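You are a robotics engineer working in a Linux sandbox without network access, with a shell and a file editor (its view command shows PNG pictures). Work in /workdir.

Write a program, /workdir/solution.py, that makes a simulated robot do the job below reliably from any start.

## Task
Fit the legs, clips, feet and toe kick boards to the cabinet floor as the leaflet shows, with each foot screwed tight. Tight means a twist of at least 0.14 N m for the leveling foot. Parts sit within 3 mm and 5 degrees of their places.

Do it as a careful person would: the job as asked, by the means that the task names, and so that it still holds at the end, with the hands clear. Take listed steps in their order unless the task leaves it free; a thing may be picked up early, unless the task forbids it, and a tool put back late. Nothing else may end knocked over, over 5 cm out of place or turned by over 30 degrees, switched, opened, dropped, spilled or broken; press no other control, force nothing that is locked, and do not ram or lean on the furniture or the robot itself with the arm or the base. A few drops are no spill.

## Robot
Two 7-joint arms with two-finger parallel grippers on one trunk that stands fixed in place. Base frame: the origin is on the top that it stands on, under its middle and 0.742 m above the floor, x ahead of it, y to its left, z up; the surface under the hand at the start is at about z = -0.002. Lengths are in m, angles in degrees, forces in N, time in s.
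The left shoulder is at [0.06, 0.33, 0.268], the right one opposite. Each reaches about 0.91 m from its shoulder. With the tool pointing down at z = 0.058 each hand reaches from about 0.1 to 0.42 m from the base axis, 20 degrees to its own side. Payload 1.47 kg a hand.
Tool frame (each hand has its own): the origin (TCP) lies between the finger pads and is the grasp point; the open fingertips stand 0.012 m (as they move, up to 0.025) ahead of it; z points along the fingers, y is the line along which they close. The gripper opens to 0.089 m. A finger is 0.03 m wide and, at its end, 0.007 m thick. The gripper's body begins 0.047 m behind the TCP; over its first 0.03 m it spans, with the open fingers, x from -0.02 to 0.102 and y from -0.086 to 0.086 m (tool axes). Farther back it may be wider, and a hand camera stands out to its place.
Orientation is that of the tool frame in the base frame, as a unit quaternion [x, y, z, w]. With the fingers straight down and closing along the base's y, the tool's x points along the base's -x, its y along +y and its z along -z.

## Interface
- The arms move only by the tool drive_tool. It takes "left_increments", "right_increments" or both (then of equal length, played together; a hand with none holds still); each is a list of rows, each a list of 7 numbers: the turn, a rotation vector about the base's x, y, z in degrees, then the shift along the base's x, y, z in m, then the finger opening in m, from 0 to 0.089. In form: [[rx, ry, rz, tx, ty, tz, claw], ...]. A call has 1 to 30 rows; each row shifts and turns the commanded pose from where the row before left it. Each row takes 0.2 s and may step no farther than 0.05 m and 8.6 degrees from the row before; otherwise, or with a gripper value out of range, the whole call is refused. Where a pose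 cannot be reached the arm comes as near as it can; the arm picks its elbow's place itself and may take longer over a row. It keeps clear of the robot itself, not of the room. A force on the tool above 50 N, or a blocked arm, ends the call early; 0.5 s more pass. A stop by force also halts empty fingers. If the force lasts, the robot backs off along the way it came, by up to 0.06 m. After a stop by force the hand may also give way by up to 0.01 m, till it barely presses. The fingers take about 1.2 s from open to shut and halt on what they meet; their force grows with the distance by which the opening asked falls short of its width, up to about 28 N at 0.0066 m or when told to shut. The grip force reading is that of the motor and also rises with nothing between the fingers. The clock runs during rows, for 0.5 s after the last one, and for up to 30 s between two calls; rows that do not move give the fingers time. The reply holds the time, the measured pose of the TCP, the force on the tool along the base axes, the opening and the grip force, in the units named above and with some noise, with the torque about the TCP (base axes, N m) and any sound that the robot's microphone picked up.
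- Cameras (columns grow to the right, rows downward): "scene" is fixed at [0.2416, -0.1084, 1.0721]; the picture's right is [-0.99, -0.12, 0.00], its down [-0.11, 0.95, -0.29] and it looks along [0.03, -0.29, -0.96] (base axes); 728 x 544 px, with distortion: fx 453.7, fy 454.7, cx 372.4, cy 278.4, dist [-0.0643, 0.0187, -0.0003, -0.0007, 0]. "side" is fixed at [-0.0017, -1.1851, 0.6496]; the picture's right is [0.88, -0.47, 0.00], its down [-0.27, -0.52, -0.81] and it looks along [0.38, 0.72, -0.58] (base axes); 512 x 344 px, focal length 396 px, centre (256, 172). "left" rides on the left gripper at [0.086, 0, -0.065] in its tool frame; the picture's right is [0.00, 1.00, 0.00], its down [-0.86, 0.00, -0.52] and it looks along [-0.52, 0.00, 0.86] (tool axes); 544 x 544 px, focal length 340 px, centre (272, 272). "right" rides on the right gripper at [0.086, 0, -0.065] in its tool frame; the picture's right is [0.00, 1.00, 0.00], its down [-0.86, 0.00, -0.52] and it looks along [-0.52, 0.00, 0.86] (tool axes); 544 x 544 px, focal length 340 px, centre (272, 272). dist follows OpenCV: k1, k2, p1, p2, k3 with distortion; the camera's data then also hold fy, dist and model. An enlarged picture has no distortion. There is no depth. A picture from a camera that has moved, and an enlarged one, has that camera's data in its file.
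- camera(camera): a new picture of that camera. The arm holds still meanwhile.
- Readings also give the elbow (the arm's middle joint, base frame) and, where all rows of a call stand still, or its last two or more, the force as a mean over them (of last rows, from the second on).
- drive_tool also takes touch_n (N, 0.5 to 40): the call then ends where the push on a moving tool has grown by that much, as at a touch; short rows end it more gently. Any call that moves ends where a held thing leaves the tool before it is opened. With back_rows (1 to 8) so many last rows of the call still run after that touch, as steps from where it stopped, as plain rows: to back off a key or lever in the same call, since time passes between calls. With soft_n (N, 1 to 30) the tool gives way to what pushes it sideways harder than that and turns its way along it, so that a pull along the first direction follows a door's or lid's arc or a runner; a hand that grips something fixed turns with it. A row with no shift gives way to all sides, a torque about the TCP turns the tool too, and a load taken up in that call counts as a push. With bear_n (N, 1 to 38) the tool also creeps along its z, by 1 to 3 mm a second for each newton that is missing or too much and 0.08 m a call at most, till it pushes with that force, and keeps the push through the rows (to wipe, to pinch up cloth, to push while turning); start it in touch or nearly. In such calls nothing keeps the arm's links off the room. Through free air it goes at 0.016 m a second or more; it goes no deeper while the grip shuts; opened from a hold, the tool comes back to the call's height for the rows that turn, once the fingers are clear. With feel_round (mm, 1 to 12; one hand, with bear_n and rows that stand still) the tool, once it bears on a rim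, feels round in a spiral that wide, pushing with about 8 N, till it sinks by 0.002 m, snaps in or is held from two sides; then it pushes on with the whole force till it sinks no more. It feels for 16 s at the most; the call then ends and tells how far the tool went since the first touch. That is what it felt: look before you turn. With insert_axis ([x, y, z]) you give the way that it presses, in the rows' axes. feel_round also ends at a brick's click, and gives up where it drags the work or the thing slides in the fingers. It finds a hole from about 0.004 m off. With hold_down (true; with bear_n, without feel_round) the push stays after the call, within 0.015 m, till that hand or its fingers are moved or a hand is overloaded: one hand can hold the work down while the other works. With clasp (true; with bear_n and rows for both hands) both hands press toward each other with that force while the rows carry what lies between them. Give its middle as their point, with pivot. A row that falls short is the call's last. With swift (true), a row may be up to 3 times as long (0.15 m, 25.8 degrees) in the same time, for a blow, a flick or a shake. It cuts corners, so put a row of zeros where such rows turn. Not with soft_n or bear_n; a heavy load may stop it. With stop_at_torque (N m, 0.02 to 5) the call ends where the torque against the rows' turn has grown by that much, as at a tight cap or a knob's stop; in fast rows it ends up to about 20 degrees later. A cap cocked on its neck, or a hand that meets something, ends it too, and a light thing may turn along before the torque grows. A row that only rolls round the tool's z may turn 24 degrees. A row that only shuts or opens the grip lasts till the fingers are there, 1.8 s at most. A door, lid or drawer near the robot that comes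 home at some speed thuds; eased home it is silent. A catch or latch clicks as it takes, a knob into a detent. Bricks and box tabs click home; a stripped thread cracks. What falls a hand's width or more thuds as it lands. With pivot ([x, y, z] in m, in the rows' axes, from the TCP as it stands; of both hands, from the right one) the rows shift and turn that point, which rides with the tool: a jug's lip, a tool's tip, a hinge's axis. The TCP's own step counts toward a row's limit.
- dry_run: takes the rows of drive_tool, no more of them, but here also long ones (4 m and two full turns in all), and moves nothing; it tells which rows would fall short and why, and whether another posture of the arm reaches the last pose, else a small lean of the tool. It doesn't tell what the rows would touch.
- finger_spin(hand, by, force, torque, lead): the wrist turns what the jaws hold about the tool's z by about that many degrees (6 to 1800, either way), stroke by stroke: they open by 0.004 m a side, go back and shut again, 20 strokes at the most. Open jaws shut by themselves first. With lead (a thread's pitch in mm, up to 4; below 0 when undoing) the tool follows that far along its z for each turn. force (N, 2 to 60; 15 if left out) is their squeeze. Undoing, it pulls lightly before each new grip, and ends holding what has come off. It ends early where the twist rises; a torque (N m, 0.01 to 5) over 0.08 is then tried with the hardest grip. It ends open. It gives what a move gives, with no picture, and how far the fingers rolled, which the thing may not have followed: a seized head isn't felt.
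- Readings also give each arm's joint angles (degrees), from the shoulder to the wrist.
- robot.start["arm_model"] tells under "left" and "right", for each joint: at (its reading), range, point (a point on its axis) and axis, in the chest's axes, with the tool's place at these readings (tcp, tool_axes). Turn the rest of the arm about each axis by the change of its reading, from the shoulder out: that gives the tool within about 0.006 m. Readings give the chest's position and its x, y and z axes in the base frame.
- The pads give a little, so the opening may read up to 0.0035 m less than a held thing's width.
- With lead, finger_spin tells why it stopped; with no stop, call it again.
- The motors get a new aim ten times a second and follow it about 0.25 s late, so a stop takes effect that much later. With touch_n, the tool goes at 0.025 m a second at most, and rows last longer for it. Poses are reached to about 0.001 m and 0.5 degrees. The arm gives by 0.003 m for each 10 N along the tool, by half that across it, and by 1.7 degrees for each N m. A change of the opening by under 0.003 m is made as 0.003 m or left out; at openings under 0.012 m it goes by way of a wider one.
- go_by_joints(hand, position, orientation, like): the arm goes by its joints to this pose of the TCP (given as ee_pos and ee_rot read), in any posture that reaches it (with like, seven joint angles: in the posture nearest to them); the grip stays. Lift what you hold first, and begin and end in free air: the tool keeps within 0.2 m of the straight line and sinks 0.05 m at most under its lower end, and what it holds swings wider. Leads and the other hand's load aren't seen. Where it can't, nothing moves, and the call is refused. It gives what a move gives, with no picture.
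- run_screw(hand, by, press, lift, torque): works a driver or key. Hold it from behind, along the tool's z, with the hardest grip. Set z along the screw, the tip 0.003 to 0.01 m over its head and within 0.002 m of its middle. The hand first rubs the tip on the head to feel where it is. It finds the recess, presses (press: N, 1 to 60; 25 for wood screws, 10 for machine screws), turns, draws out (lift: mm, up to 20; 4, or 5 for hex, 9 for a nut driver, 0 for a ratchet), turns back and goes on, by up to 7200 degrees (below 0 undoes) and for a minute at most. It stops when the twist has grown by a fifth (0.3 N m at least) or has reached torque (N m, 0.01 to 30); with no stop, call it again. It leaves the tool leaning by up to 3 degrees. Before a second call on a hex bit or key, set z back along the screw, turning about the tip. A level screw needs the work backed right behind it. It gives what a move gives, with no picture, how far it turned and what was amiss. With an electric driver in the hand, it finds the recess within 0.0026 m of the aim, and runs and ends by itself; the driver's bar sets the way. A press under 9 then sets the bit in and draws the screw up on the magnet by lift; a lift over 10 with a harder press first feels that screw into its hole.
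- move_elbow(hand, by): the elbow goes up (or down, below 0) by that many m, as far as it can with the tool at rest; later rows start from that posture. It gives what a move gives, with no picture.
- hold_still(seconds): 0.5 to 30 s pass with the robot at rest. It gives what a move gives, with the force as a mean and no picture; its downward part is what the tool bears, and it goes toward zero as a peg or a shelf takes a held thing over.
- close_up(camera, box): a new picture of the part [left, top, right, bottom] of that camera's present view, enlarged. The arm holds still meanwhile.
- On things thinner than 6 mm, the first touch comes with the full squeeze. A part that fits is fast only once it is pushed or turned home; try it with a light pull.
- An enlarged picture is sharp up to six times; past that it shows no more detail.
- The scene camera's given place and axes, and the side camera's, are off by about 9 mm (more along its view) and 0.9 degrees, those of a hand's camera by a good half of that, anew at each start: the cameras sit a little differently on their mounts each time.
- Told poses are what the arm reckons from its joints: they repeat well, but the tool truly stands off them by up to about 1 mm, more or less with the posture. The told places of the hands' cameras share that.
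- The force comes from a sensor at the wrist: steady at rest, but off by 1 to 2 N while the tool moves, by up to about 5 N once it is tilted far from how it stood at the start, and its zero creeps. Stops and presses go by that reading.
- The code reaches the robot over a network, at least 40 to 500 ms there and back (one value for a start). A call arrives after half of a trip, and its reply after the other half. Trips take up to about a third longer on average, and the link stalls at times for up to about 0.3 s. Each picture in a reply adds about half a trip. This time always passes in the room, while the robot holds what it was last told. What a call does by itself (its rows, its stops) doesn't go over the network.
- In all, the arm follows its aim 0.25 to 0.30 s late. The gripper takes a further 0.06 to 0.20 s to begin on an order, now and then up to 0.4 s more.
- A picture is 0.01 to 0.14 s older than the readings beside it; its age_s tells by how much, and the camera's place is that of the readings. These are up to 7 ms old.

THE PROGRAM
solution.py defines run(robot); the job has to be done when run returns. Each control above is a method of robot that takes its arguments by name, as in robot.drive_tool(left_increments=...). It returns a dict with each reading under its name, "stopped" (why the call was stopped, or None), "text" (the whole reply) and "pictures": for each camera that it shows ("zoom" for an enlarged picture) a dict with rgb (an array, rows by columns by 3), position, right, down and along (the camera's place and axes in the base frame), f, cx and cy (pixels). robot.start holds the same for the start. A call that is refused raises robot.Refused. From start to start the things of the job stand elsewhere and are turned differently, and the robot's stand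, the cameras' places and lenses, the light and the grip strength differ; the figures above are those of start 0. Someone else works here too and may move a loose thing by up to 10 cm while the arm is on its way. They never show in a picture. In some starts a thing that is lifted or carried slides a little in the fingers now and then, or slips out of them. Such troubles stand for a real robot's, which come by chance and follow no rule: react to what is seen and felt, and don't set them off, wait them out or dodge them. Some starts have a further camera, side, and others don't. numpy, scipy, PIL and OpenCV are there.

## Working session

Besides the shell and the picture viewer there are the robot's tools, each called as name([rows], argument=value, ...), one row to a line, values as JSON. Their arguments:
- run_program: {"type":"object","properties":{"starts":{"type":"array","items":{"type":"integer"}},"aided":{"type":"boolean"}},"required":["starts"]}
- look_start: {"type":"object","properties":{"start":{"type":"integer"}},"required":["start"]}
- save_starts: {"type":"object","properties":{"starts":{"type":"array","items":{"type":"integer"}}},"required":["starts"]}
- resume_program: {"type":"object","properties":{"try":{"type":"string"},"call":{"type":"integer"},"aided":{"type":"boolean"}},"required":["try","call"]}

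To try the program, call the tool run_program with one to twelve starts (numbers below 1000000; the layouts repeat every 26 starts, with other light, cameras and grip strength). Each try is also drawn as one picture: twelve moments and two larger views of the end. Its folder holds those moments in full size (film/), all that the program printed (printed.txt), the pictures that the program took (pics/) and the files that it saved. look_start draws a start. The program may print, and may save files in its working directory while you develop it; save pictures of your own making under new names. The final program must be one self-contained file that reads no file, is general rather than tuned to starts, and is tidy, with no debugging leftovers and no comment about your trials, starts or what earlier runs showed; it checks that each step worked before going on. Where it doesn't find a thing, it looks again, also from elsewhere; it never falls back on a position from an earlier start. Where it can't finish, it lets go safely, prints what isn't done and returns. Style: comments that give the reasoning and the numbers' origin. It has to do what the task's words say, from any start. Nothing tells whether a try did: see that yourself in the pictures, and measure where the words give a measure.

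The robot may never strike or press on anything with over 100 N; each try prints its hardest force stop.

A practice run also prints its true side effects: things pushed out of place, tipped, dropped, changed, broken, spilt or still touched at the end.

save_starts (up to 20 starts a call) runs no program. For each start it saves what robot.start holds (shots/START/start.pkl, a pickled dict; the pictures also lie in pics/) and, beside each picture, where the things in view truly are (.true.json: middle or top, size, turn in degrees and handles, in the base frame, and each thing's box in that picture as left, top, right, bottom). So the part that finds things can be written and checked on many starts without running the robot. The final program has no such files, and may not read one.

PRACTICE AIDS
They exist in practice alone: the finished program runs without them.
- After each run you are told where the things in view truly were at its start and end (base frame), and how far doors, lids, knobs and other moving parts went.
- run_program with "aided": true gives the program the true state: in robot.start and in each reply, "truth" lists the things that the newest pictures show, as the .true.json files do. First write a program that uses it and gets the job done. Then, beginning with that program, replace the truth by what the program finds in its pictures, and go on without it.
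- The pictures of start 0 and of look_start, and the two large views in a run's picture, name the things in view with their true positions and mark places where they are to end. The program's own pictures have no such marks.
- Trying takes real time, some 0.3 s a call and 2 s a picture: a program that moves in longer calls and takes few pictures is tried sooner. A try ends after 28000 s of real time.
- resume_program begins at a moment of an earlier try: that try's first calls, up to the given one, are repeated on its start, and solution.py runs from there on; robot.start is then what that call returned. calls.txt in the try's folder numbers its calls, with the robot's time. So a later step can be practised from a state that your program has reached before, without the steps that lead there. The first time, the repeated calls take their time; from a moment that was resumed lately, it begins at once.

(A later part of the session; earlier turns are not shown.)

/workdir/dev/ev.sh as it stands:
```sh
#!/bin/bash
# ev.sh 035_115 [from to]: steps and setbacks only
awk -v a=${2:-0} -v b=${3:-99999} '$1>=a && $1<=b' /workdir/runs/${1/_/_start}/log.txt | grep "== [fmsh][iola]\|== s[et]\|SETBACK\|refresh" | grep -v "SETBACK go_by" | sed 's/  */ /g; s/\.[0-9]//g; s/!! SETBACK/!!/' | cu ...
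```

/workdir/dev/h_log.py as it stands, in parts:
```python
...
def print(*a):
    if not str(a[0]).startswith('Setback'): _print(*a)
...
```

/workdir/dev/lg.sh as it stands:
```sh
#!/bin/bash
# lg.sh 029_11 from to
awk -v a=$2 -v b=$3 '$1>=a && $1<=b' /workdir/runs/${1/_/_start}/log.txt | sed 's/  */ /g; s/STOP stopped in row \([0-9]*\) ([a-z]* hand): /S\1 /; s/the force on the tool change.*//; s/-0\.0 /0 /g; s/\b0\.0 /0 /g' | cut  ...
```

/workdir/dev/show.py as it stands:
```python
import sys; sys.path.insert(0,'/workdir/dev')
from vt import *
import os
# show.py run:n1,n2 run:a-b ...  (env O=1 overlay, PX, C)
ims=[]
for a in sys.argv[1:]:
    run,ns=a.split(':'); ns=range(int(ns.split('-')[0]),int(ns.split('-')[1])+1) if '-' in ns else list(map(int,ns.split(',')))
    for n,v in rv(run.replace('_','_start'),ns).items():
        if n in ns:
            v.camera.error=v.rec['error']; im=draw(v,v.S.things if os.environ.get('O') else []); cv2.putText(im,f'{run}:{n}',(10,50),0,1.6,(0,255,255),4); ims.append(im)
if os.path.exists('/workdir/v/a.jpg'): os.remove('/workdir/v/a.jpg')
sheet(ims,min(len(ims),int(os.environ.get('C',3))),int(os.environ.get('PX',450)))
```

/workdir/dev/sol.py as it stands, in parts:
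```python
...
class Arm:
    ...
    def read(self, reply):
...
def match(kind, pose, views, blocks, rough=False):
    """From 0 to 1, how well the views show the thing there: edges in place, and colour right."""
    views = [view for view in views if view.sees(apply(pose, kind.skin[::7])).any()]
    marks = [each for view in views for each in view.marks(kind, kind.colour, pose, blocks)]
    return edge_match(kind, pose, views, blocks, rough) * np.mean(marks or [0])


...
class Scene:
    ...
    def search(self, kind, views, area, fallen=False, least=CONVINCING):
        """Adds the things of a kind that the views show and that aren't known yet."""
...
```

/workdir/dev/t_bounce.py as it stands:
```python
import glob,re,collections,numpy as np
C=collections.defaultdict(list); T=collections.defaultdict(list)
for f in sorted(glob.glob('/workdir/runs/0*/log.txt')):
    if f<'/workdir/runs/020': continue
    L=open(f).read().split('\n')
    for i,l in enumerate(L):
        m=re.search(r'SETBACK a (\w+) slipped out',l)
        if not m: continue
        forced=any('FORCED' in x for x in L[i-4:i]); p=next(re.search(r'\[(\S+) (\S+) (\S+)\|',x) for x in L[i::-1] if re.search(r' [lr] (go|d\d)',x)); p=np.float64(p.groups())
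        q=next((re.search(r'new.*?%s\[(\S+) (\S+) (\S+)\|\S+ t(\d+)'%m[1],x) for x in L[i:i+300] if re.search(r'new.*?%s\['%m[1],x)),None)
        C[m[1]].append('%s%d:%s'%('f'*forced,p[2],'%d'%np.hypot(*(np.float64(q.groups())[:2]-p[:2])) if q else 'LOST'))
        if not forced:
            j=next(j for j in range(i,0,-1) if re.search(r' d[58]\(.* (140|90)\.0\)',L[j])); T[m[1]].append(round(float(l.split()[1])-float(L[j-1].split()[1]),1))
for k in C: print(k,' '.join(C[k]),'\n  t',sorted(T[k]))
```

```bash
cd /workdir && W=170 bash dev/lg.sh 049_302 690 900 | grep -v ' [rl] go' | grep -v "confirm \(cab\|board\|leg\|clip\|foot holder\)" | head -70; O=1 PX=400 C=4 python3 dev/show.py 049_302:700-716,
```

```text
692 confirm foot False m0.00 step 0 0 0 0 0 0 
693 l d22(0.3 -0.4 0.6 -107.8) to5 [447.6 24.3 74.5|93.9 t60.0] F 0.1 -0.3 0.1 T0.05 w0.0 
694 confirm foot False m0.05 step 0 0 0 0 0 0 
695 l d8(-0.2 0 -0.2 -32.2) to5 [447.7 24.0 42.6|94.9 t60.1] F 0.3 -0.4 -0.1 T0.06 w0.0 
696 l d1(0 0 0 0.0) [447.8 23.9 42.5|94.9 t60.1] F 0.1 -0.3 -0.1 T0.03 w0.0 
697 l d14(0 0 0 -14.0) to2 [448.0 23.7 28.5|94.9 t60.1] F 0.5 -0.4 0.1 T0.10 w0.0 
698 l d8(0 -7.8 -29.0 0.0) be5 [441.5 11.0 20.4|94.9 t60.1] F 0.7 0.1 2.8 T0.07 w0.0 
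699 l d6(0 0 0 140.0) [440.8 11.1 159.1|94.7 t60.0] F 0.3 -0.5 -0.3 T0.10 w0.0 
699 == move_aside left foot[473.2 51.0 17.9|-2.5 t90.0] g106 [380.0 292.0 17.9|90.0 t90.0]
700 l d1(0 0 0 0.0) [441.0 10.7 159.1|94.8 t60.0] F 0.4 -0.3 0 T0.09 w50.9 
704 confirm foot False m0.06 step 0 0 0 0 0 0 
704 !! SETBACK a foot is not where it was
705 l d4(0 0 0 44.4) [454.8 36.9 167.7|-94.4 t40.0] F 0.2 -0.3 0.2 T0.04 w50.9 
717 confirm foot True m0.60 step -0.1 0 -1.2 0 0 0 
717 confirm foot False m0.05 step 0 0 0 0 0 0 
717 confirm foot True m0.59 step -0.2 0 -1.2 0 0 0 
717 confirm foot False m0.06 step 0 0 0 0 0 0 
717 refresh 4 views; gone foot[473.2 51.0 17.9|-2.5 t90.0] new foot[479.2 68.6 17.9|172.2 t90.0]
717 == slide left foot[479.2 68.6 17.9|172.2 t90.0] g-1 [471.5 39.6 17.9|172.2 t90.0]
718 l d1(0 0 0 0.0) [452.5 181.5 292.8|90.1 t20.0] F 0.5 -0.5 0 T-0.06 w0.0 
722 confirm foot False m0.00 step 0 0 0 0 0 0 
723 l d22(0.1 -0.1 -0.1 -108.2) to5 [447.4 28.6 74.3|93.9 t60.0] F 0.2 -0.5 0.2 T0.06 w0.0 
724 confirm foot True m0.34 step -1.0 -3.0 0 0 0 -1.6 
725 l d8(-1.5 -1.9 -2.0 -32.0) to5 [445.8 27.2 42.4|92.4 t59.9] F 0.3 -0.5 -0.1 T0.07 w0.0 
726 l d1(0 0 0 0.0) [445.8 27.2 42.7|92.4 t59.9] F 0.2 -0.6 0 T0.05 w0.0 
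727 l d14(0 0 0 -14.0) to2 [446.0 26.7 28.8|92.4 t59.9] F 0 -0.5 0.1 T0.04 w0.0 
728 l d8(0 -7.8 -29.0 0.0) be5 [439.5 14.1 20.3|92.6 t60.1] F 0.3 0.7 2.5 T0.03 w0.0 
729 l d6(0 0 0 140.0) [439.4 13.5 159.2|92.4 t59.9] F 0.2 -0.6 -0.5 T0.06 w0.0 
729 == slide left foot[472.0 52.5 17.9|169.4 t90.0] g-1 [468.1 38.0 17.9|169.4 t90.0]
732 confirm foot False m0.03 step 0 0 0 0 0 0 
733 l d24(-0.1 0.1 0 -116.1) to5 [439.7 20.7 77.3|92.1 t44.9] F 0.1 -0.5 -0.1 T0.04 w0.0 
734 confirm foot False m0.04 step 0 0 0 0 0 0 
734 !! SETBACK a foot is not where it was
735 l d1(0 0 0 0.0) [439.7 20.8 77.4|92.1 t44.9] F 0.2 -0.5 -0.1 T0.03 w16.0 
736 l d8(0 0 0 92.5) [440.2 21.3 170.3|92.1 t44.8] F 0.2 -0.3 -0.2 T0.03 w16.0 
749 confirm foot True m0.55 step 0 0.2 0 0 0 0 
749 confirm foot True m0.63 step 0 0.1 0.4 0 0 0 
749 confirm foot True m0.65 step -0.1 0.2 -1.1 0 0 0 
749 confirm foot False m0.04 step 0 0 0 0 0 0 
749 confirm foot False m0.02 step 0 0 0 0 0 0 
749 refresh 4 views; gone foot[472.0 52.5 17.9|169.4 t90.0] new foot[479.6 70.5 17.9|173.3 t90.0]
749 == slide left foot[479.6 70.5 17.9|173.3 t90.0] g-1 [471.9 41.5 17.9|173.3 t90.0]
750 l d1(0 0 0 0.0) [404.8 19.5 324.7|179.9 t0.1] F 0.2 -0.2 -0.1 T-0.02 w0.0 
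755 confirm foot False m0.00 step 0 0 0 0 0 0 
756 l d22(-0.1 -0.2 -0.2 -108.0) to5 [447.2 30.8 74.2|94.9 t60.1] F 0 -0.4 0.1 T0.02 w0.0 
757 confirm foot True m0.33 step -1.3 -2.4 0 0 0 -1.7 
758 l d8(-1.9 -2.2 -1.3 -31.9) to5 [445.2 29.6 42.8|92.8 t60.2] F -0.1 -0.3 -0.3 T0.02 w0.0 
759 l d1(0 0 0 0.0) [445.2 29.6 43.1|92.8 t60.0] F -0.1 -0.3 -0.2 T0.02 w0.0 
760 l d14(0 0 0 -14.0) to2 [445.2 29.7 28.6|92.8 t60.2] F 0 -0.4 -0.1 T0.03 w0.0 
761 l d8(0 -7.8 -29.0 0.0) be5 [439.4 17.1 20.4|92.8 t60.3] F 0.2 0.8 1.9 T0.04 w0.0 
762 l d6(0 0 0 140.0) [439.4 17.0 159.3|92.7 t60.0] F 0 -0.3 -0.2 T0.03 w0.0 
762 == slide left foot[472.5 55.6 17.9|171.1 t90.0] g-1 [472.5 40.6 17.9|171.1 t90.0]
765 confirm foot False m0.04 step 0 0 0 0 0 0 
766 l d24(0 0.2 -0.1 -115.8) to5 [440.0 24.9 77.3|92.5 t45.4] F 0.1 -0.3 -0.1 T0.03 w0.0 
767 confirm foot False m0.04 step 0 0 0 0 0 0 
767 !! SETBACK a foot is not where it was
768 l d1(0 0 0 0.0) [440.1 24.8 77.2|92.5 t45.4] F 0.1 -0.3 0 T0.03 w16.0 
769 l d8(0 0 0 92.7) [439.9 24.8 169.7|92.4 t45.2] F 0 -0.2 0 T0.02 w16.0 
782 confirm foot True m0.57 step -0.1 -0.1 -0.2 0 0 0 
782 confirm foot True m0.62 step 0 0 -0.5 0 0 0 
782 confirm foot True m0.64 step 0 0 -0.2 0 0 0 
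782 confirm foot False m0.05 step 0 0 0 0 0 0 
782 confirm foot False m0.05 step 0 0 0 0 0 0 
782 refresh 4 views; gone foot[472.5 55.6 17.9|171.1 t90.0] new foot[479.9 73.2 17.9|166.5 t90.0]
782 == slide left foot[479.9 73.2 17.9|166.5 t90.0] g-1 [468.2 116.7 17.9|166.5 t90.0]
783 l d1(0 0 0 0.0) [405.7 23.4 324.3|179.8 t0.2] F 0.3 -0.4 0 T-0.02 w0.0 
787 confirm foot False m0.15 step 0 0 0 0 0 0 
788 l d24(0 0.4 0 -116.2) to5 [448.0 41.8 76.8|92.4 t45.0] F 0.4 -0.3 0.1 T0.05 w0.0 
789 confirm foot True m0.46 step -1.2 -2.3 0 0 0 -2.2 
790 l d6(-2.2 -2.7 -0.8 -24.5) to5 [444.8 41.1 52.5|90.3 t45.1] F 0.3 -0.1 -0.1 T0.05 w0.0 Traceback (most recent call last):
  File "/workdir/dev/show.py", line 7, in <module>
    run,ns=a.split(':'); ns=range(int(ns.split('-')[0]),int(ns.split('-')[1])+1) if '-' in ns else list(map(int,ns.split(',')))
                                                        ~~~^^^^^^^^^^^^^^^^^^
ValueError: invalid literal for int() with base 10: '716,'
```

```bash
cd /workdir && bash dev/ev.sh 049_302 330 900 | tail -32;  O=1 PX=420 C=4 python3 dev/show.py 049_302:692-717
```

```text
466 == fit_part right foot[402 -289 1|0 t0] g0 [-90 -52 86|0 t0]
482 == set_in right [343 -93 82|-3 t0]
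488 == finish right foot[344 -93 93|86 t0] g0 [-90 -52 86|0 t0]
535 == fit_part right foot[397 -373 -0|-68 t51] g3 [-90 52 86|0 t0]
548 == set_in right [240 -87 82|86 t0]
554 == finish right foot[239 -87 86|86 t0] g0 [-90 52 86|0 t0]
599 == move_aside right foot[347 -201 17|87 t90] g20 [179 -190 -0|135 t51]
611 == set_down right [179 -190 -0|135 t51]
617 == fit_part right foot[179 -190 -0|135 t51] g4 [90 -52 86|0 t0]
632 == set_in right [354 86 82|176 t0]
638 == finish left foot[353 86 93|86 t0] g0 [90 -52 86|0 t0]
687 == slide left foot[479 63 17|-2 t90] g-1 [471 35 17|-2 t90]
699 == move_aside left foot[473 51 17|-2 t90] g106 [380 292 17|90 t90]
704 !! a foot is not where it was
717 refresh 4 views; gone foot[473 51 17|-2 t90] new foot[479 68 17|172 t90]
717 == slide left foot[479 68 17|172 t90] g-1 [471 39 17|172 t90]
729 == slide left foot[472 52 17|169 t90] g-1 [468 38 17|169 t90]
734 !! a foot is not where it was
749 refresh 4 views; gone foot[472 52 17|169 t90] new foot[479 70 17|173 t90]
749 == slide left foot[479 70 17|173 t90] g-1 [471 41 17|173 t90]
762 == slide left foot[472 55 17|171 t90] g-1 [472 40 17|171 t90]
767 !! a foot is not where it was
782 refresh 4 views; gone foot[472 55 17|171 t90] new foot[479 73 17|166 t90]
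782 == slide left foot[479 73 17|166 t90] g-1 [468 116 17|166 t90]
794 == move_aside left foot[469 128 17|86 t90] g97 [390 292 17|90 t90]
799 !! a foot is not where it was
814 refresh 4 views; gone foot[469 128 17|86 t90] new
862 refresh 19 views; gone new
874 refresh 4 views; gone new foot[483 124 17|149 t90]
874 == slide left foot[483 124 17|149 t90] g-1 [483 139 17|149 t90]
890 == move_aside left foot[485 137 17|148 t90] g103 [390 292 17|90 t90]
895 !! a foot is not where it was
```

View /workdir/v/a.jpg

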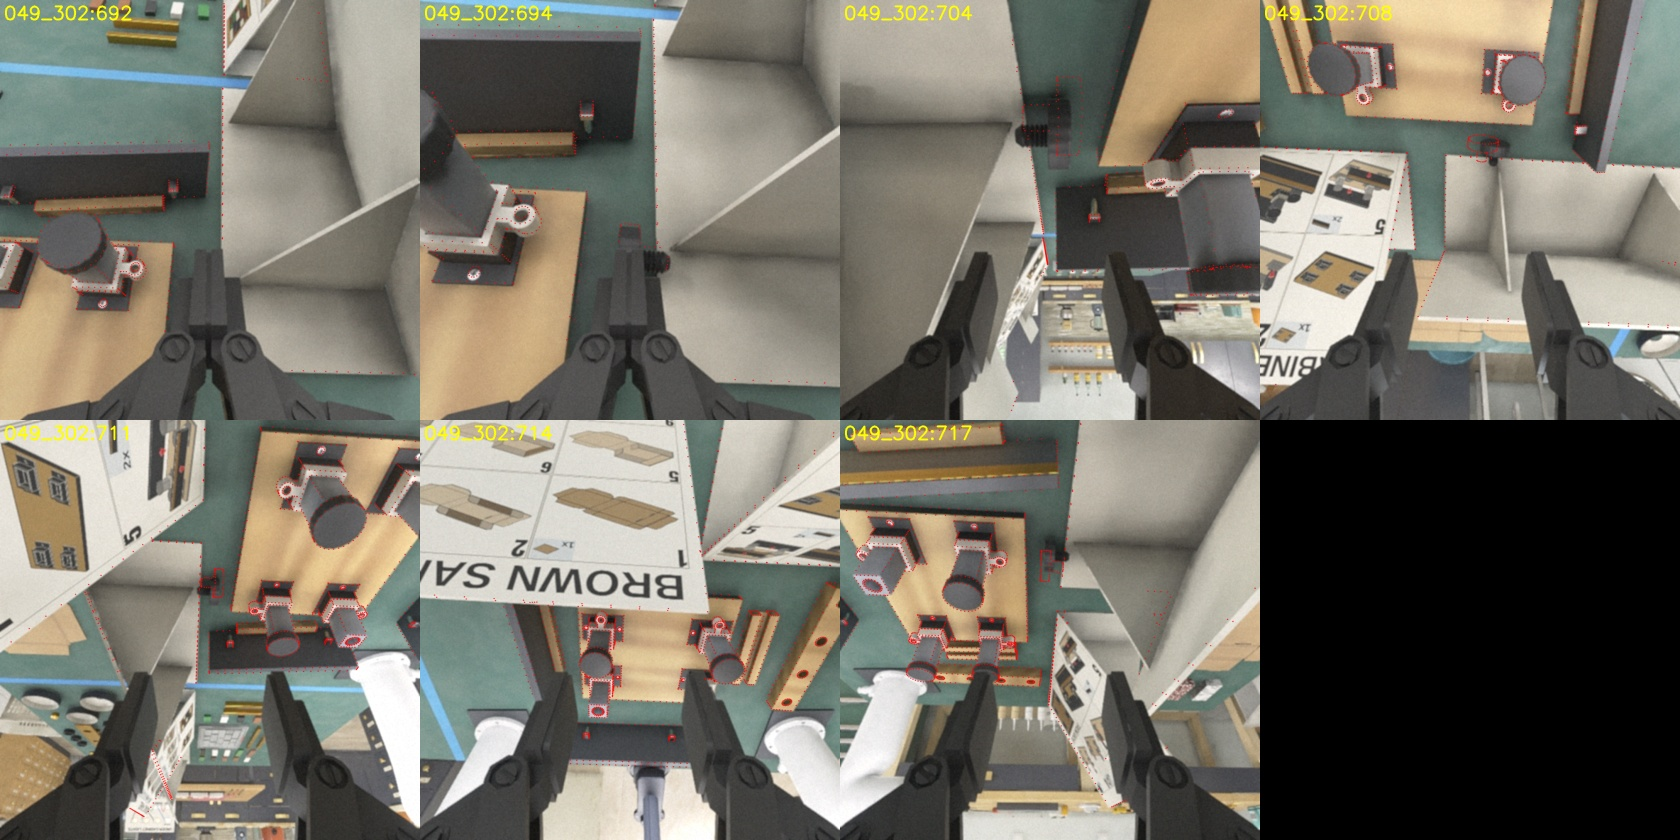

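```bash
cd /workdir && bash dev/ev.sh 047_295 | grep foot | head -20; echo; bash dev/ev.sh 045_273 | grep foot | head -20;  O=1 PX=420 C=4 python3 dev/show.py 049_304:731-742 049_307:428-443,
```

```text
412 == fit_part left foot[127 -103 -3|11 t0] g0 [90 -52 86|0 t0]
438 == finish left foot[377 123 92|91 t0] g0 [90 -52 86|0 t0]
483 == fit_part right foot[448 -418 -3|11 t0] g0 [-90 -52 86|0 t0]
505 == finish right foot[382 -57 95|91 t0] g0 [-90 -52 86|0 t0]
550 == fit_part right foot[381 -260 1|0 t0] g0 [-90 52 86|0 t0]
568 == finish left foot[277 -59 94|91 t0] g0 [-90 52 86|0 t0]
617 == move_aside right foot[448 -214 18|91 t90] g31 [422 -389 18|135 t90]
635 !! a foot slipped out of the fingers
649 refresh 4 views; gone new foot[568 -378 76|150 t27]
649 == slide right foot[568 -378 76|150 t27] g-1 [539 -371 76|150 t27]
661 == move_aside right foot[548 -371 76|150 t27] g92 [442 -389 18|135 t90]
670 !! the fingers shut to 0 mm on a foot
684 == move_aside right foot[548 -371 76|150 t27] g92 [442 -389 18|135 t90]
693 !! the fingers shut to 0 mm on a foot
707 == move_aside right foot[548 -371 76|150 t27] g92 [442 -389 18|135 t90]
716 !! the fingers shut to 0 mm on a foot
730 == move_aside right foot[548 -371 76|150 t27] g92 [442 -389 18|135 t90]
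739 !! the fingers shut to 0 mm on a foot

260 == fit_part right foot[289 -598 -2|11 t0] g0 [-90 -52 86|0 t0]
279 == finish right foot[417 -256 93|95 t0] g0 [-90 -52 86|0 t0]
324 == fit_part right foot[491 -664 -2|11 t0] g0 [-90 52 86|0 t0]
342 == finish right foot[314 -267 96|95 t0] g0 [-90 52 86|0 t0]
385 == fit_part right foot[184 -494 1|-170 t51] g0 [90 -52 86|0 t0]
405 == finish right foot[401 -76 93|95 t0] g0 [90 -52 86|0 t0]
449 == move_aside right foot[265 -467 19|104 t90] g23 [126 -121 1|0 t51]
458 !! a foot slipped out of the fingers
552 refresh 4 views; gone new foot[299 -85 83|95 t0]S
552 == finish right foot[299 -85 83|95 t0] g0 [90 52 86|0 t0]
559 !! a foot is not where it was
571 refresh 4 views; gone foot[297 -87 83|95 t0] new
655 !! no foot can be found and reached
732 !! no foot can be found and reached
812 !! no foot can be found and reachedTraceback (most recent call last):
  File "/workdir/dev/show.py", line 7, in <module>
    run,ns=a.split(':'); ns=range(int(ns.split('-')[0]),int(ns.split('-')[1])+1) if '-' in ns else list(map(int,ns.split(',')))
                                                        ~~~^^^^^^^^^^^^^^^^^^
ValueError: invalid literal for int() with base 10: '443,'
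```

```bash
cd /workdir && for d in runs/03[5-9]_* runs/04*_start*; do [ -f $d/log.txt ] && awk -v d=${d#runs/} '/== (move_aside|fit_part|finish|slide)/{ if(cur) print d,cur,res; cur=""; res="ok"; if($0 ~ /(move_aside|fit_part).*foot\[[^]]*t(8|9)[0-9]\./) {cur=$2" "$4" "$6" "$7" "$9" "$10" "$11" "$12" "$14}} /SETBACK/{ if(cur && res=="ok") {res=$2" "$5" "$6" "$7" "$8}} END{if(cur) print d,cur,res}' $d/log.txt; done | sed 's/\.[0-9]//g'; O=1 PX=420 C=4 python3 dev/show.py 049_304:731-742 049_307:428-443
```

```text
036_start116 932 move_aside foot[342 -24 t90] g9 [360 -10 t51] ok
037_start106 1666 move_aside foot[413 -386 t90] g10 [396 -534 t51] 1687 it is not clear
037_start113 1153 move_aside foot[446 -215 t90] g23 [106 -107 t51] 1185 it is not clear
037_start113 1376 move_aside foot[340 -239 t90] g11 [320 -387 t51] 1401 the hand has no
037_start113 1493 move_aside foot[101 -105 t90] g6 [106 -107 t51] ok
037_start121 1173 move_aside foot[122 -118 t90] g6 [116 -118 t51] 1215 FORCED DROP foot [121
037_start121 1285 move_aside foot[112 -118 t90] g6 [116 -118 t51] ok
037_start154 1417 move_aside foot[314 -829 t90] g8 [316 -827 t51] ok
038_start221 971 move_aside foot[266 -468 t90] g23 [126 -120 t51] ok
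038_start228 1003 move_aside foot[337 -312 t90] g37 [320 -477 t51] ok
041_start210 1169 move_aside foot[413 -384 t90] g10 [396 -533 t51] 1190 it is not clear
041_start217 1160 move_aside foot[448 -214 t90] g37 [390 -390 t51] 1173 a foot is not
041_start217 1188 move_aside foot[448 -214 t90] g37 [390 -390 t51] ok
041_start217 1327 fit_part foot[340 -390 t90] g17 [90 52 t0] 1353 it is not clear
043_start231 879 fit_part foot[363 -604 t90] g4 [90 -52 t0] ok
043_start231 1060 move_aside foot[120 -532 t90] g5 [89 -647 t0] ok
044_start229 1257 fit_part foot[227 -783 t90] g17 [90 -52 t0] 1267 a foot is not
044_start229 1286 move_aside foot[240 -792 t90] g6 [246 -770 t51] ok
044_start262 1242 move_aside foot[412 -386 t90] g10 [386 -534 t51] ok
045_start269 1256 move_aside foot[449 -215 t90] g37 [410 -390 t51] ok
045_start273 868 move_aside foot[265 -467 t90] g23 [126 -121 t51] 887 a foot slipped out
046_start280 1022 move_aside foot[337 -312 t90] g86 [133 102 t51] ok
046_start280 1292 fit_part foot[278 -477 t90] g9 [90 52 t0] ok
046_start283 791 fit_part foot[364 -605 t90] g4 [90 -52 t0] ok
046_start283 947 move_aside foot[120 -533 t90] g16 [89 -647 t0] ok
046_start285 1322 fit_part foot[142 99 t90] g4 [90 52 t0] ok
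046_start288 1202 move_aside foot[413 -385 t90] g46 [386 -534 t51] ok
047_start292 1091 move_aside foot[374 -755 t90] g16 [389 -753 t0] ok
047_start295 1190 move_aside foot[448 -214 t90] g31 [422 -389 t90] 1228 a foot slipped out
049_start299 1274 move_aside foot[265 -469 t90] g53 [126 -122 t51] 1284 a foot is not
049_start299 1305 move_aside foot[290 -471 t90] g53 [126 -122 t51] ok
049_start302 1189 move_aside foot[347 -201 t90] g20 [179 -190 t51] ok
049_start302 1441 move_aside foot[473 51 t90] g106 [380 292 t90] 1451 a foot is not
049_start302 1720 move_aside foot[469 128 t90] g97 [390 292 t90] 1727 a foot is not
049_start302 1895 move_aside foot[485 137 t90] g103 [390 292 t90] 1906 a foot is not
049_start304 1653 fit_part foot[420 -436 t90] g9 [90 52 t0] 1688 FORCED DROP foot [303
049_start306 1417 move_aside foot[346 -299 t90] g97 [390 -240 t90] 1423 a foot is not
```

View /workdir/v/a.jpg

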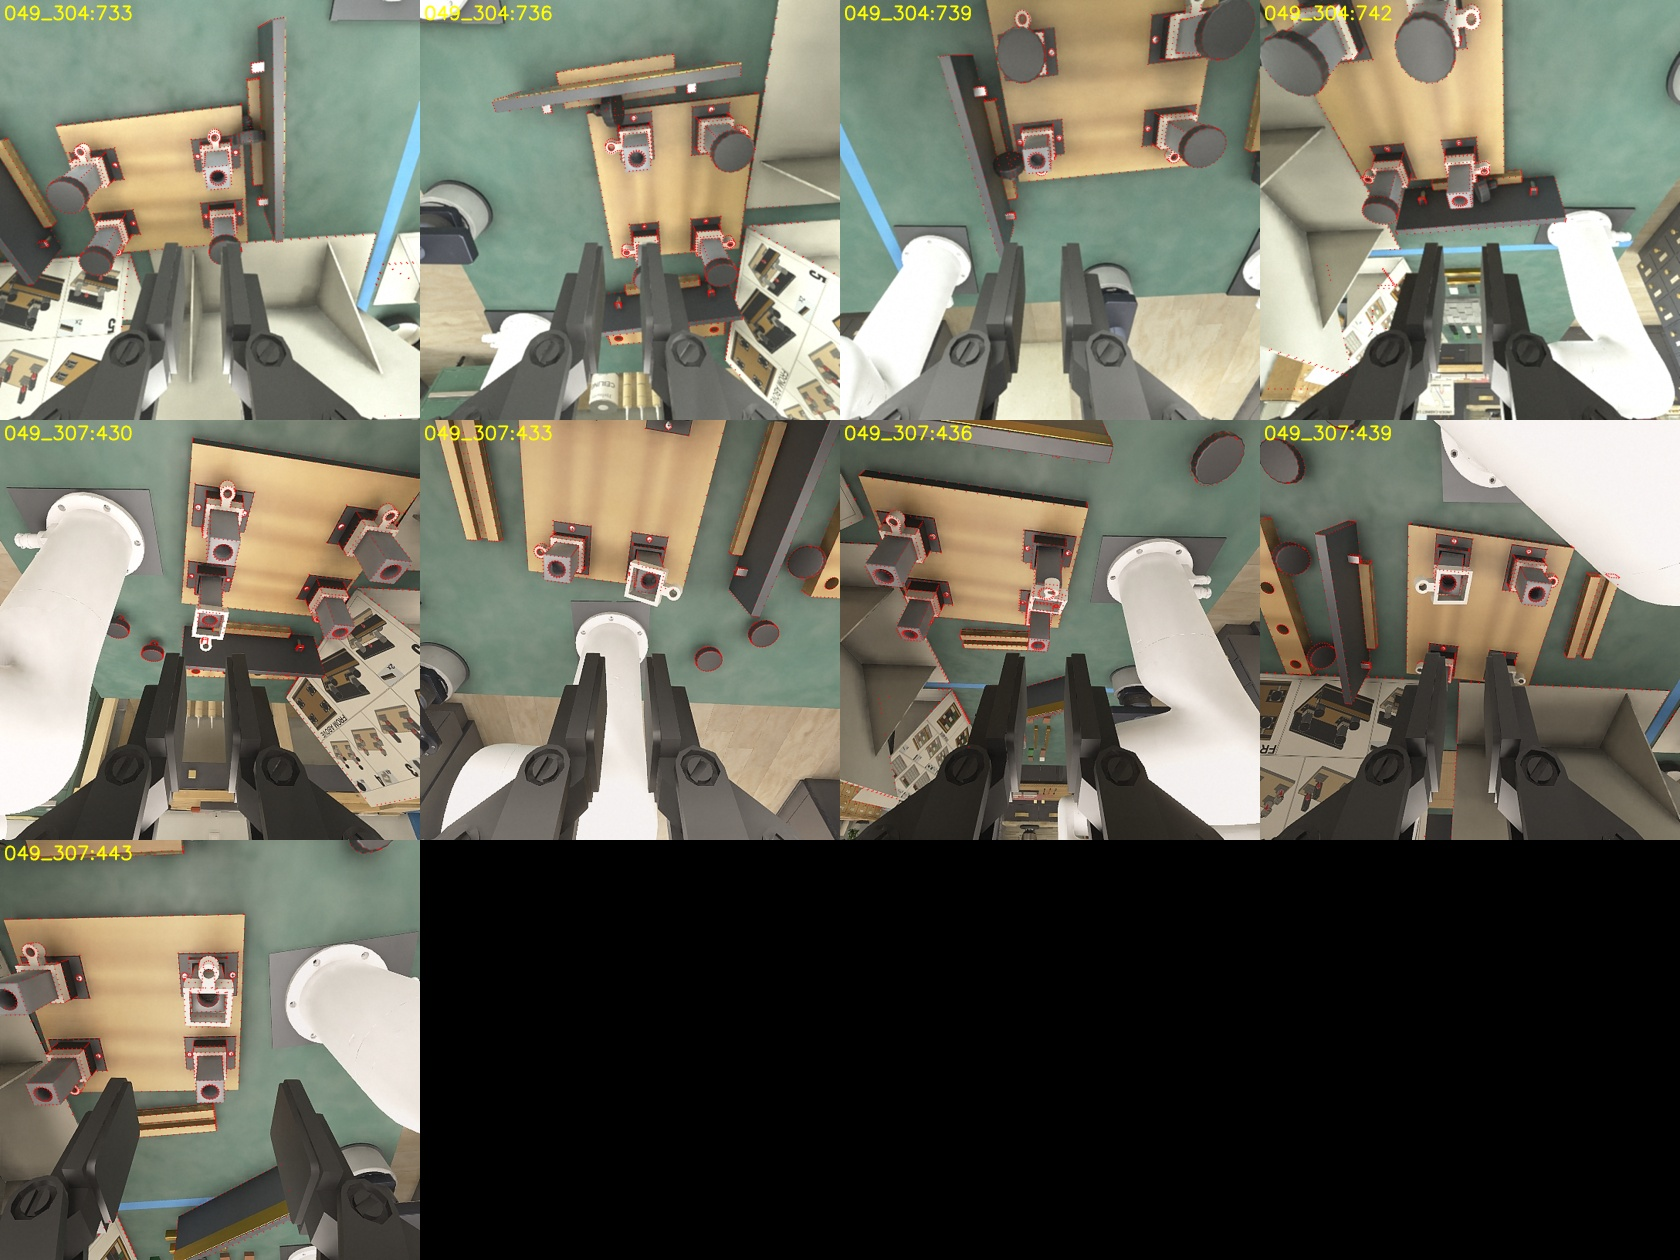

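```bash
cd /workdir && cat dev/t_slip.py | head -30; python3 dev/t_slip.py 2>&1 | tail -50 | cut -c1-150
```

```text
import glob,re,collections,sys
C=collections.defaultdict(lambda:[0,0,0]); per=collections.Counter(); L=[]
for f in sorted(glob.glob('/workdir/runs/0*/log.txt')):
    if 'h_drop' in open(f.replace('log.txt','solution.py')).read() or '_DROP' in open(f.replace('log.txt','solution.py')).read() or f<'/workdir/runs/025': continue
    txt=open(f).read(); n=0
    if 'FORCED' in txt or 'DROP' in txt: continue
    for blk in re.split(r'\n(?= *\d+ +[\d.]+ == (?:fit_part|move_aside|finish|slide|hand_over))',txt)[1:]:
        m=re.match(r' *(\d+) +([\d.]+) == (\w+) \w+ ([a-z ]+)\[.*?\|\S+ t([\d.]+)\] g(-?\d+)',blk)
        if not m or m[3] not in('fit_part','move_aside'): continue
        blk=blk.split('refresh')[0]
        if 'hold m' not in blk and 'slipped out' not in blk: continue
        k=m[4],int(round(float(m[5])/45))*45,m[3]; s='slipped out' in blk; sl=[float(x) for x in re.findall(r'slid ([\d.]+)',blk)]
        C[k][0]+=1; C[k][1]+=s; C[k][2]+=max(sl+[0])>3; n+=s
        if m[4]=='foot' and (k[1]==90 or (m[3]=='move_aside' and k[1]==0)): L.append('%s:%s t%d g%s %s%s'%(f[14:17]+f[23:-8],m[1],k[1],m[6],sl,' SLIP'*s))
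    per[n]+=1
for k in sorted(C): print(k,C[k])
print(per); print('; '.join(L))
('board', 0, 'fit_part') [174, 9, 24]
('board', 45, 'move_aside') [1, 0, 1]
('board', 90, 'move_aside') [1, 0, 0]
('clip', 0, 'fit_part') [359, 7, 22]
('clip', 0, 'move_aside') [49, 8, 3]
('foot', 0, 'fit_part') [297, 4, 17]
('foot', 0, 'move_aside') [5, 0, 5]
('foot', 45, 'fit_part') [43, 3, 2]
('foot', 45, 'move_aside') [21, 0, 3]
('foot', 90, 'fit_part') [4, 0, 0]
('foot', 90, 'move_aside') [14, 2, 3]
('leg', 0, 'fit_part') [369, 15, 14]
('leg', 0, 'move_aside') [4, 0, 0]
('leg', 90, 'fit_part') [11, 0, 2]
('leg', 90, 'move_aside') [14, 1, 2]
Counter({0: 69, 1: 19, 2: 7, 3: 4, 4: 1})
02920:565 t0 g39 [4.0, 1.1]; 02920:586 t90 g6 [0.1]; 038221:469 t90 g23 [1.1]; 038228:479 t90 g37 [2.2]; 041217:611 t90 g37 [2.3]; 043231:414 t90 g4 [
```

```bash
cd /workdir && bash dev/ev.sh 049_306 | grep -n foot | tail -14; bash dev/ev.sh 049_299 | grep foot | tail -8; cat dev/t_plan.py dev/t_foot.py dev/par.sh
```

```text
47:504 == finish right foot[379 -149 97|88 t0] g0 [-90 -52 86|0 t0]
48:552 == fit_part right foot[345 -415 -0|11 t0] g0 [-90 52 86|0 t0]
50:570 == finish right foot[276 -146 94|89 t0] g0 [-90 52 86|0 t0]
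51:615 == move_aside left foot[120 -64 3|154 t51] g60 [123 -107 3|180 t51]
53:637 == fit_part right foot[123 -107 3|180 t51] g3 [90 -52 86|0 t0]
55:662 == finish right foot[385 32 93|88 t0] g0 [90 -52 86|0 t0]
56:717 == slide right foot[336 -312 21|-93 t90] g-1 [346 -302 21|-93 t90]
57:728 == move_aside right foot[346 -299 21|-94 t90] g97 [390 -240 21|-90 t90]
58:732 !! a foot is not where it was
59:744 refresh 4 views; gone foot[346 -299 21|-94 t90] new foot[342 -322 3|93 t51]
60:744 == fit_part right foot[342 -322 3|93 t51] g1 [90 52 86|0 t0]
62:764 == finish right foot[279 33 89|88 t0] g0 [90 52 86|0 t0]
63:767 !! a foot is not where it was
65:779 == finish right foot[279 33 96|88 t0] g0 [90 52 86|0 t0]
516 == fit_part right foot[185 -496 2|-171 t51] g0 [90 -52 86|0 t0]
535 == finish right foot[401 -77 94|95 t0] g0 [90 -52 86|0 t0]
580 == move_aside right foot[265 -469 20|104 t90] g53 [126 -122 2|0 t51]
585 !! a foot is not where it was
598 refresh 4 views; gone foot[266 -469 20|105 t90] new foot[290 -471 20|88 t90]
598 == move_aside right foot[290 -471 20|88 t90] g53 [126 -122 2|0 t51]
616 == fit_part right foot[126 -122 2|180 t51] g2 [90 52 86|0 t0]
635 == finish right foot[297 -87 96|95 t0] g0 [90 52 86|0 t0]
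import sys; sys.path.insert(0,'/workdir/dev')
from vt import *
import os
class Rb: start=pickle.load(open('/workdir/shots/0/start.pkl','rb'))
def setup(n):
    views,S=ldany(n); M=Mover(Rb,S); w=Watcher(S,M); S.mat=w.map_mat(views); P=Planner(S,M)
    for a in M.arms: a.joints=a.parked
    return S,M,P
def main(n):
    S,M,P=setup(n); t0=time.time(); L=['']; UP=[]
    def go(a,q):
        o=M.other(a)
        if q is not a.parked and o.joints is not o.parked: go(o,o.parked)
        for i in range(6):
            r=M.route(a,q,not i)
            if r: break
        if not r or i: print(a.joints.round(),q.round(),M.room(a,[a.joints,q],a.load(),S.blocks(a.held)),a.held)
        if r and a.held:
            Q=[a.joints]+r; W=a.frames(np.vstack([np.linspace(x,y,12) for x,y in zip(Q,Q[1:])]))[:,6,:3,3]; UP.append(int(W[:,2].max()-W[[0,-1],2].max()))
        L[0]+='NOWAY' if not r else '~'*i+('+%d'%(len(r)-1) if len(r)>2 else ''); a.joints=q
    def do(p,goal):
        a=p.arm; a.width=p.grip.width+GAPE; go(a,P.approach(a,p.thing,p.thing.pose,p.grip).high)
        if goal is not None:
            a.held,a.grip,a.width=p.thing,p.grip,p.grip.width; go(a,P.approach(a,p.thing,goal,p.grip).high); a.held=None; a.width+=GAPE
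    p=P.roomier_floor()
    if p: L[0]+=' slide%s'%step_to(S.floor.pose,p.goal)[:2].round(); S.move(S.floor,p.goal)
    for p in filter(None,map(P.detour,filter(P.hemmed_in,S.loose(LEG)+S.loose(CLIP)+S.loose(FOOT)))):
        L[0]+=' early %s %s%d(%d,%d)'%(p.thing.kind.name,p.arm.name[0],[i for i,g in enumerate(GRIPS[p.thing.kind]) if g is p.grip][0],*p.goal[:2,3]); do(p,p.goal); p.thing.pose=p.goal
    for kind in SEATS:
        L[0]+=' |'+kind.name
        for _ in range(10):
            if not S.free_seats(kind): break
            T=S.loose(kind); p=next(filter(None,map(P.direct,T)),None)
            gi=lambda p:[i for i,g in enumerate(GRIPS[kind]) if g is p.grip][0]
            if p:
                L[0]+=' %s%d'%(p.arm.name[0],gi(p)); do(p,P.over(p.goal)); t=p.thing
                t.seat=p.goal; t.pose=S.floor.pose@p.goal
                if kind is FOOT:
                    t.pose=t.pose@shift(z=12); p=P.regrip(t)
                    L[0]+='(%s%d)'%(p.arm.name[0],P.stroke(p.arm,t,P.approach(p.arm,t,t.pose,p.grip).low)) if p else '(NOSCREW)'
                    if p: do(p,None)
                    t.pose=t.pose@shift(z=-12)
                continue
            p=next(filter(None,map(P.detour,T)),None)
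            if not p: L[0]+=' STUCK%s'%[t.middle().round().tolist() for t in T]; break
            L[0]+=' via%s%d(%d,%d,%d)'%(p.arm.name[0],gi(p),*p.goal[:2,3],round(np.degrees(np.arccos(p.goal[2,2])))); do(p,p.goal); p.thing.pose=p.goal
    print(n,'%.0fs'%(time.time()-t0),L[0] if os.environ.get('V') or 'STUCK' in L[0] or 'NO' in L[0] else '','up',[u for u in UP if u>30],'of',len(UP),flush=True)
if __name__=='__main__':
    for n in sys.argv[1:]: main(n)
import sys; sys.path.insert(0,'/workdir/dev')
from t_stuck import *
run,n,seed=sys.argv[1].split(':'); S,M,P=restore(run.replace('_','_start'),int(n)); rng=np.random.default_rng(int(seed))
t=S.loose(FOOT)[0]; out=[]
names=[(4.5,a,l) for a in both(0,7) for l in both(0,15,30)]+[(1,0,0)]+[(b,a,l) for b in (12,8,4.5) for a in both(0,7) for l in both(51,70,90,105)]+['stem']*9+['end']*10
pts=S.mat[S.mat[:,3]>20,:3]; pts=pts[norm(pts-S.floor.middle(),axis=1)<420]
for i in range(12):
    while True:
        t.pose=shift(*pts[rng.integers(len(pts))])@turn('z',rng.uniform(0,360))@FOOT.rests[2+i%2]
        if S.gap(t,t.pose)>1: break
    t0=time.time(); p=P.direct(t) or P.detour(t); dt=time.time()-t0
    tk=list(itertools.islice(P.takes(t,t.pose,GRIPS[FOOT]),40))
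    print(run,t.middle().round(),round(np.degrees(np.arccos(t.pose[2,2]))),'takes',len(tk),'%.0fs'%dt,p and (p.arm.name[0],names[[i for i,q in enumerate(GRIPS[FOOT]) if q is p.grip][0]],round(np.degrees(np.arccos(p.goal[2,2]))),bool(P.direct(t,p.goal))),flush=True)
#!/bin/bash
# par.sh script args... : two at a time
export OMP_NUM_THREADS=1 OPENBLAS_NUM_THREADS=1; s=$1; shift; printf '%s\n' "$@" | xargs -P2 -n1 python3 /workdir/dev/$s
```

```bash
cd /workdir && cat > /tmp/s.py <<'E'
import glob,re
for f in sorted(glob.glob('/workdir/runs/0*/log.txt')):
    if f<'/workdir/runs/025': continue
    txt=open(f).read()
    B=re.split(r'\n(?= *\d+ +[\d.]+ == (?:fit_part|move_aside|finish|slide|hand_over))',txt)[1:]
    for blk in B:
        m=re.match(r' *(\d+) +([\d.]+) == (\w+) \w+ ([a-z ]+)\[(\S+) (\S+) \S+\|\S+ t([\d.]+)\] g(-?\d+)',blk)
        if not m: continue
        pre=blk.split('refresh')[0]
        if 'slipped out' not in pre or 'DROP' in pre: continue
        if m[4]!='board' and not (m[4]=='clip' and m[3]=='move_aside'): continue
        L=pre.split('slipped out')[0].split('\n'); mv=[l for l in L if re.search(r' [rl] (go|d\d)',l)]
        k=max(i for i,l in enumerate(mv) if re.search(r'd1\(0.0 0.0 0.0 0.0\)',l.replace('-0.0','0.0')) or i==0)
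        z=re.search(r'\[\S+ \S+ (\S+)\|',mv[-1])[1]
        new=re.findall(r'refresh.* new (.*)',blk)
        print(f[14:17]+'_'+f[23:-8],m[1],m[3],m[4],'g'+m[8],'moves after grip',len(mv)-1-k,'dt %.1f'%(float(mv[-1].split()[1])-float(mv[k].split()[1])),'z',z,re.sub(r'\.\d','',new[0])[:50] if new else '', '|',open(f.replace('log.txt','printed.txt')).read().strip().split('\n')[-1][:30])
E
python3 /tmp/s.py
```

```text
029_22 602 fit_part board g0 moves after grip 1 dt 2.2 z 190.1 board[389 -209 22|178 t90] | Not fitted: board (1 of them).
035_113 267 move_aside clip g76 moves after grip 4 dt 9.7 z 160.9  | Not fitted: clip (1 of them), 
035_115 323 move_aside clip g74 moves after grip 2 dt 5.8 z 459.8 foot[369 -347 -5|-79 t51] | Not fitted: clip (1 of them), 
037_113 303 move_aside clip g76 moves after grip 1 dt 1.5 z 93.4 clip[118 -223 -3|-104 t1] | Not fitted: board (1 of them).
037_113 327 move_aside clip g66 moves after grip 1 dt 2.4 z 157.0 clip[306 -328 -6|6 t0] | Not fitted: board (1 of them).
038_218 561 fit_part board g0 moves after grip 1 dt 1.5 z 167.8 board[308 -417 4|-11 t0] board stand[308 -416 -0|1 | All parts are fitted.
039_116 131 fit_part board g0 moves after grip 2 dt 4.5 z 236.9 board[297 -64 -2|12 t0] | {'leg': np.int64(1), 'clip': n
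041_209 569 fit_part board g0 moves after grip 1 dt 1.5 z 165.6 board[373 -500 -0|14 t0] board stand[373 -500 -4|1 | All parts are fitted.
041_217 807 fit_part board g0 moves after grip 1 dt 1.5 z 162.2 board[344 248 24|171 t73] | Not fitted: board (1 of them).
043_227 574 fit_part board g22 moves after grip 1 dt 2.2 z 216.7 board[41 -454 -7|169 t0] | All parts are fitted.
043_229 722 fit_part board g0 moves after grip 1 dt 1.8 z 190.7 board[242 50 -3|30 t89] | All parts are fitted.
044_261 394 move_aside clip g11 moves after grip 5 dt 18.0 z 133.8 clip[212 -611 -2|-0 t0] | All parts are fitted.
044_263 95 move_aside clip g114 moves after grip 1 dt 0.8 z 54.6 clip[157 -302 0|3 t0] | All parts are fitted.
044_263 166 move_aside clip g119 moves after grip 2 dt 7.7 z 199.4 clip[401 -207 17|-120 t0] | All parts are fitted.
044_266 663 fit_part board g0 moves after grip 1 dt 1.5 z 166.1 board[380 -561 -3|-3 t0] | All parts are fitted.
044_268 644 fit_part board g0 moves after grip 1 dt 1.5 z 164.6 board[361 -423 -1|13 t0] | All parts are fitted.
045_270 251 move_aside clip g66 moves after grip 1 dt 2.7 z 154.4 clip[176 -548 -8|-178 t0] | All parts are fitted.
045_274 246 move_aside clip g10 moves after grip 3 dt 7.5 z 175.5 clip[79 -453 -8|-18 t0] | All parts are fitted.
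047_295 298 move_aside clip g72 moves after grip 3 dt 7.7 z 175.9 clip[222 114 14|91 t0] | Not fitted: foot (1 of them), 
```

```bash
cd /workdir && W=150 bash dev/lg.sh 049_299 580 586; W=150 bash dev/lg.sh 049_307 455 468 | grep -v "confirm \(leg\|foot\|board\)"; python3 dev/t_bounce.py 2>&1 | tail -5 | cut -c1-600
```

```text
580 confirm cabinet floor True m0.79 step -0.2 0 0 0 0 0 
580 confirm foot True m0.55 step -0.1 0 -11.3 0 0 0 
580 == move_aside right foot[265.3 -469.6 20.7|104.2 t90.0] g53 [126.4 -122.0 2.6|0 t51.0]
581 r go [260.8 -448.1 175.9|-79.4 t0.2] F 0.7 -0.2 0.4 T0.00 w59.5 
583 confirm foot True m0.45 step 1.0 0.4 0 0 0 0.3 
584 r d21(0.4 1.0 0.4 -102.2) to5 [261.5 -448.3 73.0|-79.0 t0.3] F 0.3 -0.1 0.5 T0.01 w59.5 
585 confirm foot False m0.17 step 0 0 0 0 0 0 
585 !! SETBACK a foot is not where it was
586 r d8(0 0 0 93.3) [261.4 -447.9 167.2|-79.0 t0.2] F 0.4 0 0 T-0.01 w59.5 
455 confirm cabinet floor True m0.77 step 0 0 0 0 0 0 
455 confirm clip True m0.35 step 0 -0.1 -0.2 0.1 0 0.1 
455 refresh 4 views; gone new
455 == finish right clip[215.6 -378.6 102.2|-98.5 t3.2] g0 [90.0 52.3 39.0|90.0 t0.0]
456 r go [215.7 -377.3 268.1|-98.5 t3.2] F 0.7 -0.1 -0.8 T0.02 w56.1 
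458 confirm cabinet floor True m0.80 step 0.1 0 0 0 0 0 
458 confirm clip False m0.38 step 0 0 0 0 0 0 
459 r d24(0 0 0.3 -116.8) to5 [216.0 -377.1 150.8|-98.6 t3.2] F 0.4 -0.1 -0.5 T0.02 w56.1 
460 confirm cabinet floor True m0.82 step 0.2 0.1 0 0 0 0 
460 confirm clip False m0.32 step 0 0 0 0 0 0 
461 r d6(0 -0.1 0.2 -22.5) to5 [215.2 -376.6 128.1|-98.6 t3.2] F 0.6 -0.3 -0.3 T0.01 w56.1 
462 r d1(0 0 0 0.0) [215.2 -376.6 128.2|-98.5 t3.2] F 0.5 -0.2 0.1 T0.01 w39.9 
463 r d27(0 0.7 -0.3 -79.4) to25.9 [216.2 -378.2 122.4|-98.4 t3.2] F 0.4 -0.4 -0.5 T0.02 w39.9 S7 
464 r d30(-0.1 -0.1 0.5 -30.0) to40.0 [216.8 -377.8 104.7|-98.6 t2.6] F -6.8 3.6 32.8 T0.15 w39.9 
465 r d30(-0.1 -0.1 0.5 -30.0) to40.0 [216.2 -378.1 84.9|-98.8 t2.4] F -0.9 -0.5 4.0 T0.04 w39.6 S24 the force on the tool passed
466 r d1(0 0 0 0.0) [216.0 -378.1 85.4|-98.8 t2.5] F 0 -0.9 1.6 T0.03 w55.4 
467 r d8(0 0 0 182.9) [216.6 -377.6 268.0|-98.7 t2.5] F 0.4 -0.7 -0.2 T0.01 w55.4 
468 confirm cabinet floor True m0.80 step -0.2 -0.3 0 0 0 0 
468 confirm clip False m0.06 step 0 0 0 0 0 0 
468 !! SETBACK a clip is not seen in its place
  t [0.8, 1.4, 1.5, 1.8, 1.8, 2.2, 2.3, 2.4, 2.7, 4.3, 4.4, 5.8, 6.0, 7.5, 7.7, 7.7, 9.5, 9.7, 18.0]
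foot 186:2 f278:53 f284:90 f246:88 f261:20 f252:10 f206:37 f182:56 f322:140 f177:21 f258:49 f189:19 255:19 166:1 144:129 165:1 176:161 231:10 269:LOST 139:160 f274:178 f228:3 f206:18 f260:409 f265:70 f272:145 
  t [2.0, 2.0, 2.1, 4.1, 4.7, 4.7, 5.7, 7.4, 10.1]
board 190:90 f227:105 f241:LOST f237:62 f243:42 f234:76 f230:27 f244:105 f220:20 f249:487 167:2 236:37 165:1 162:17 216:28 190:3 166:0 164:3 
  t [1.5, 1.5, 1.5, 1.5, 1.5, 1.8, 2.2, 2.2, 4.5]
```

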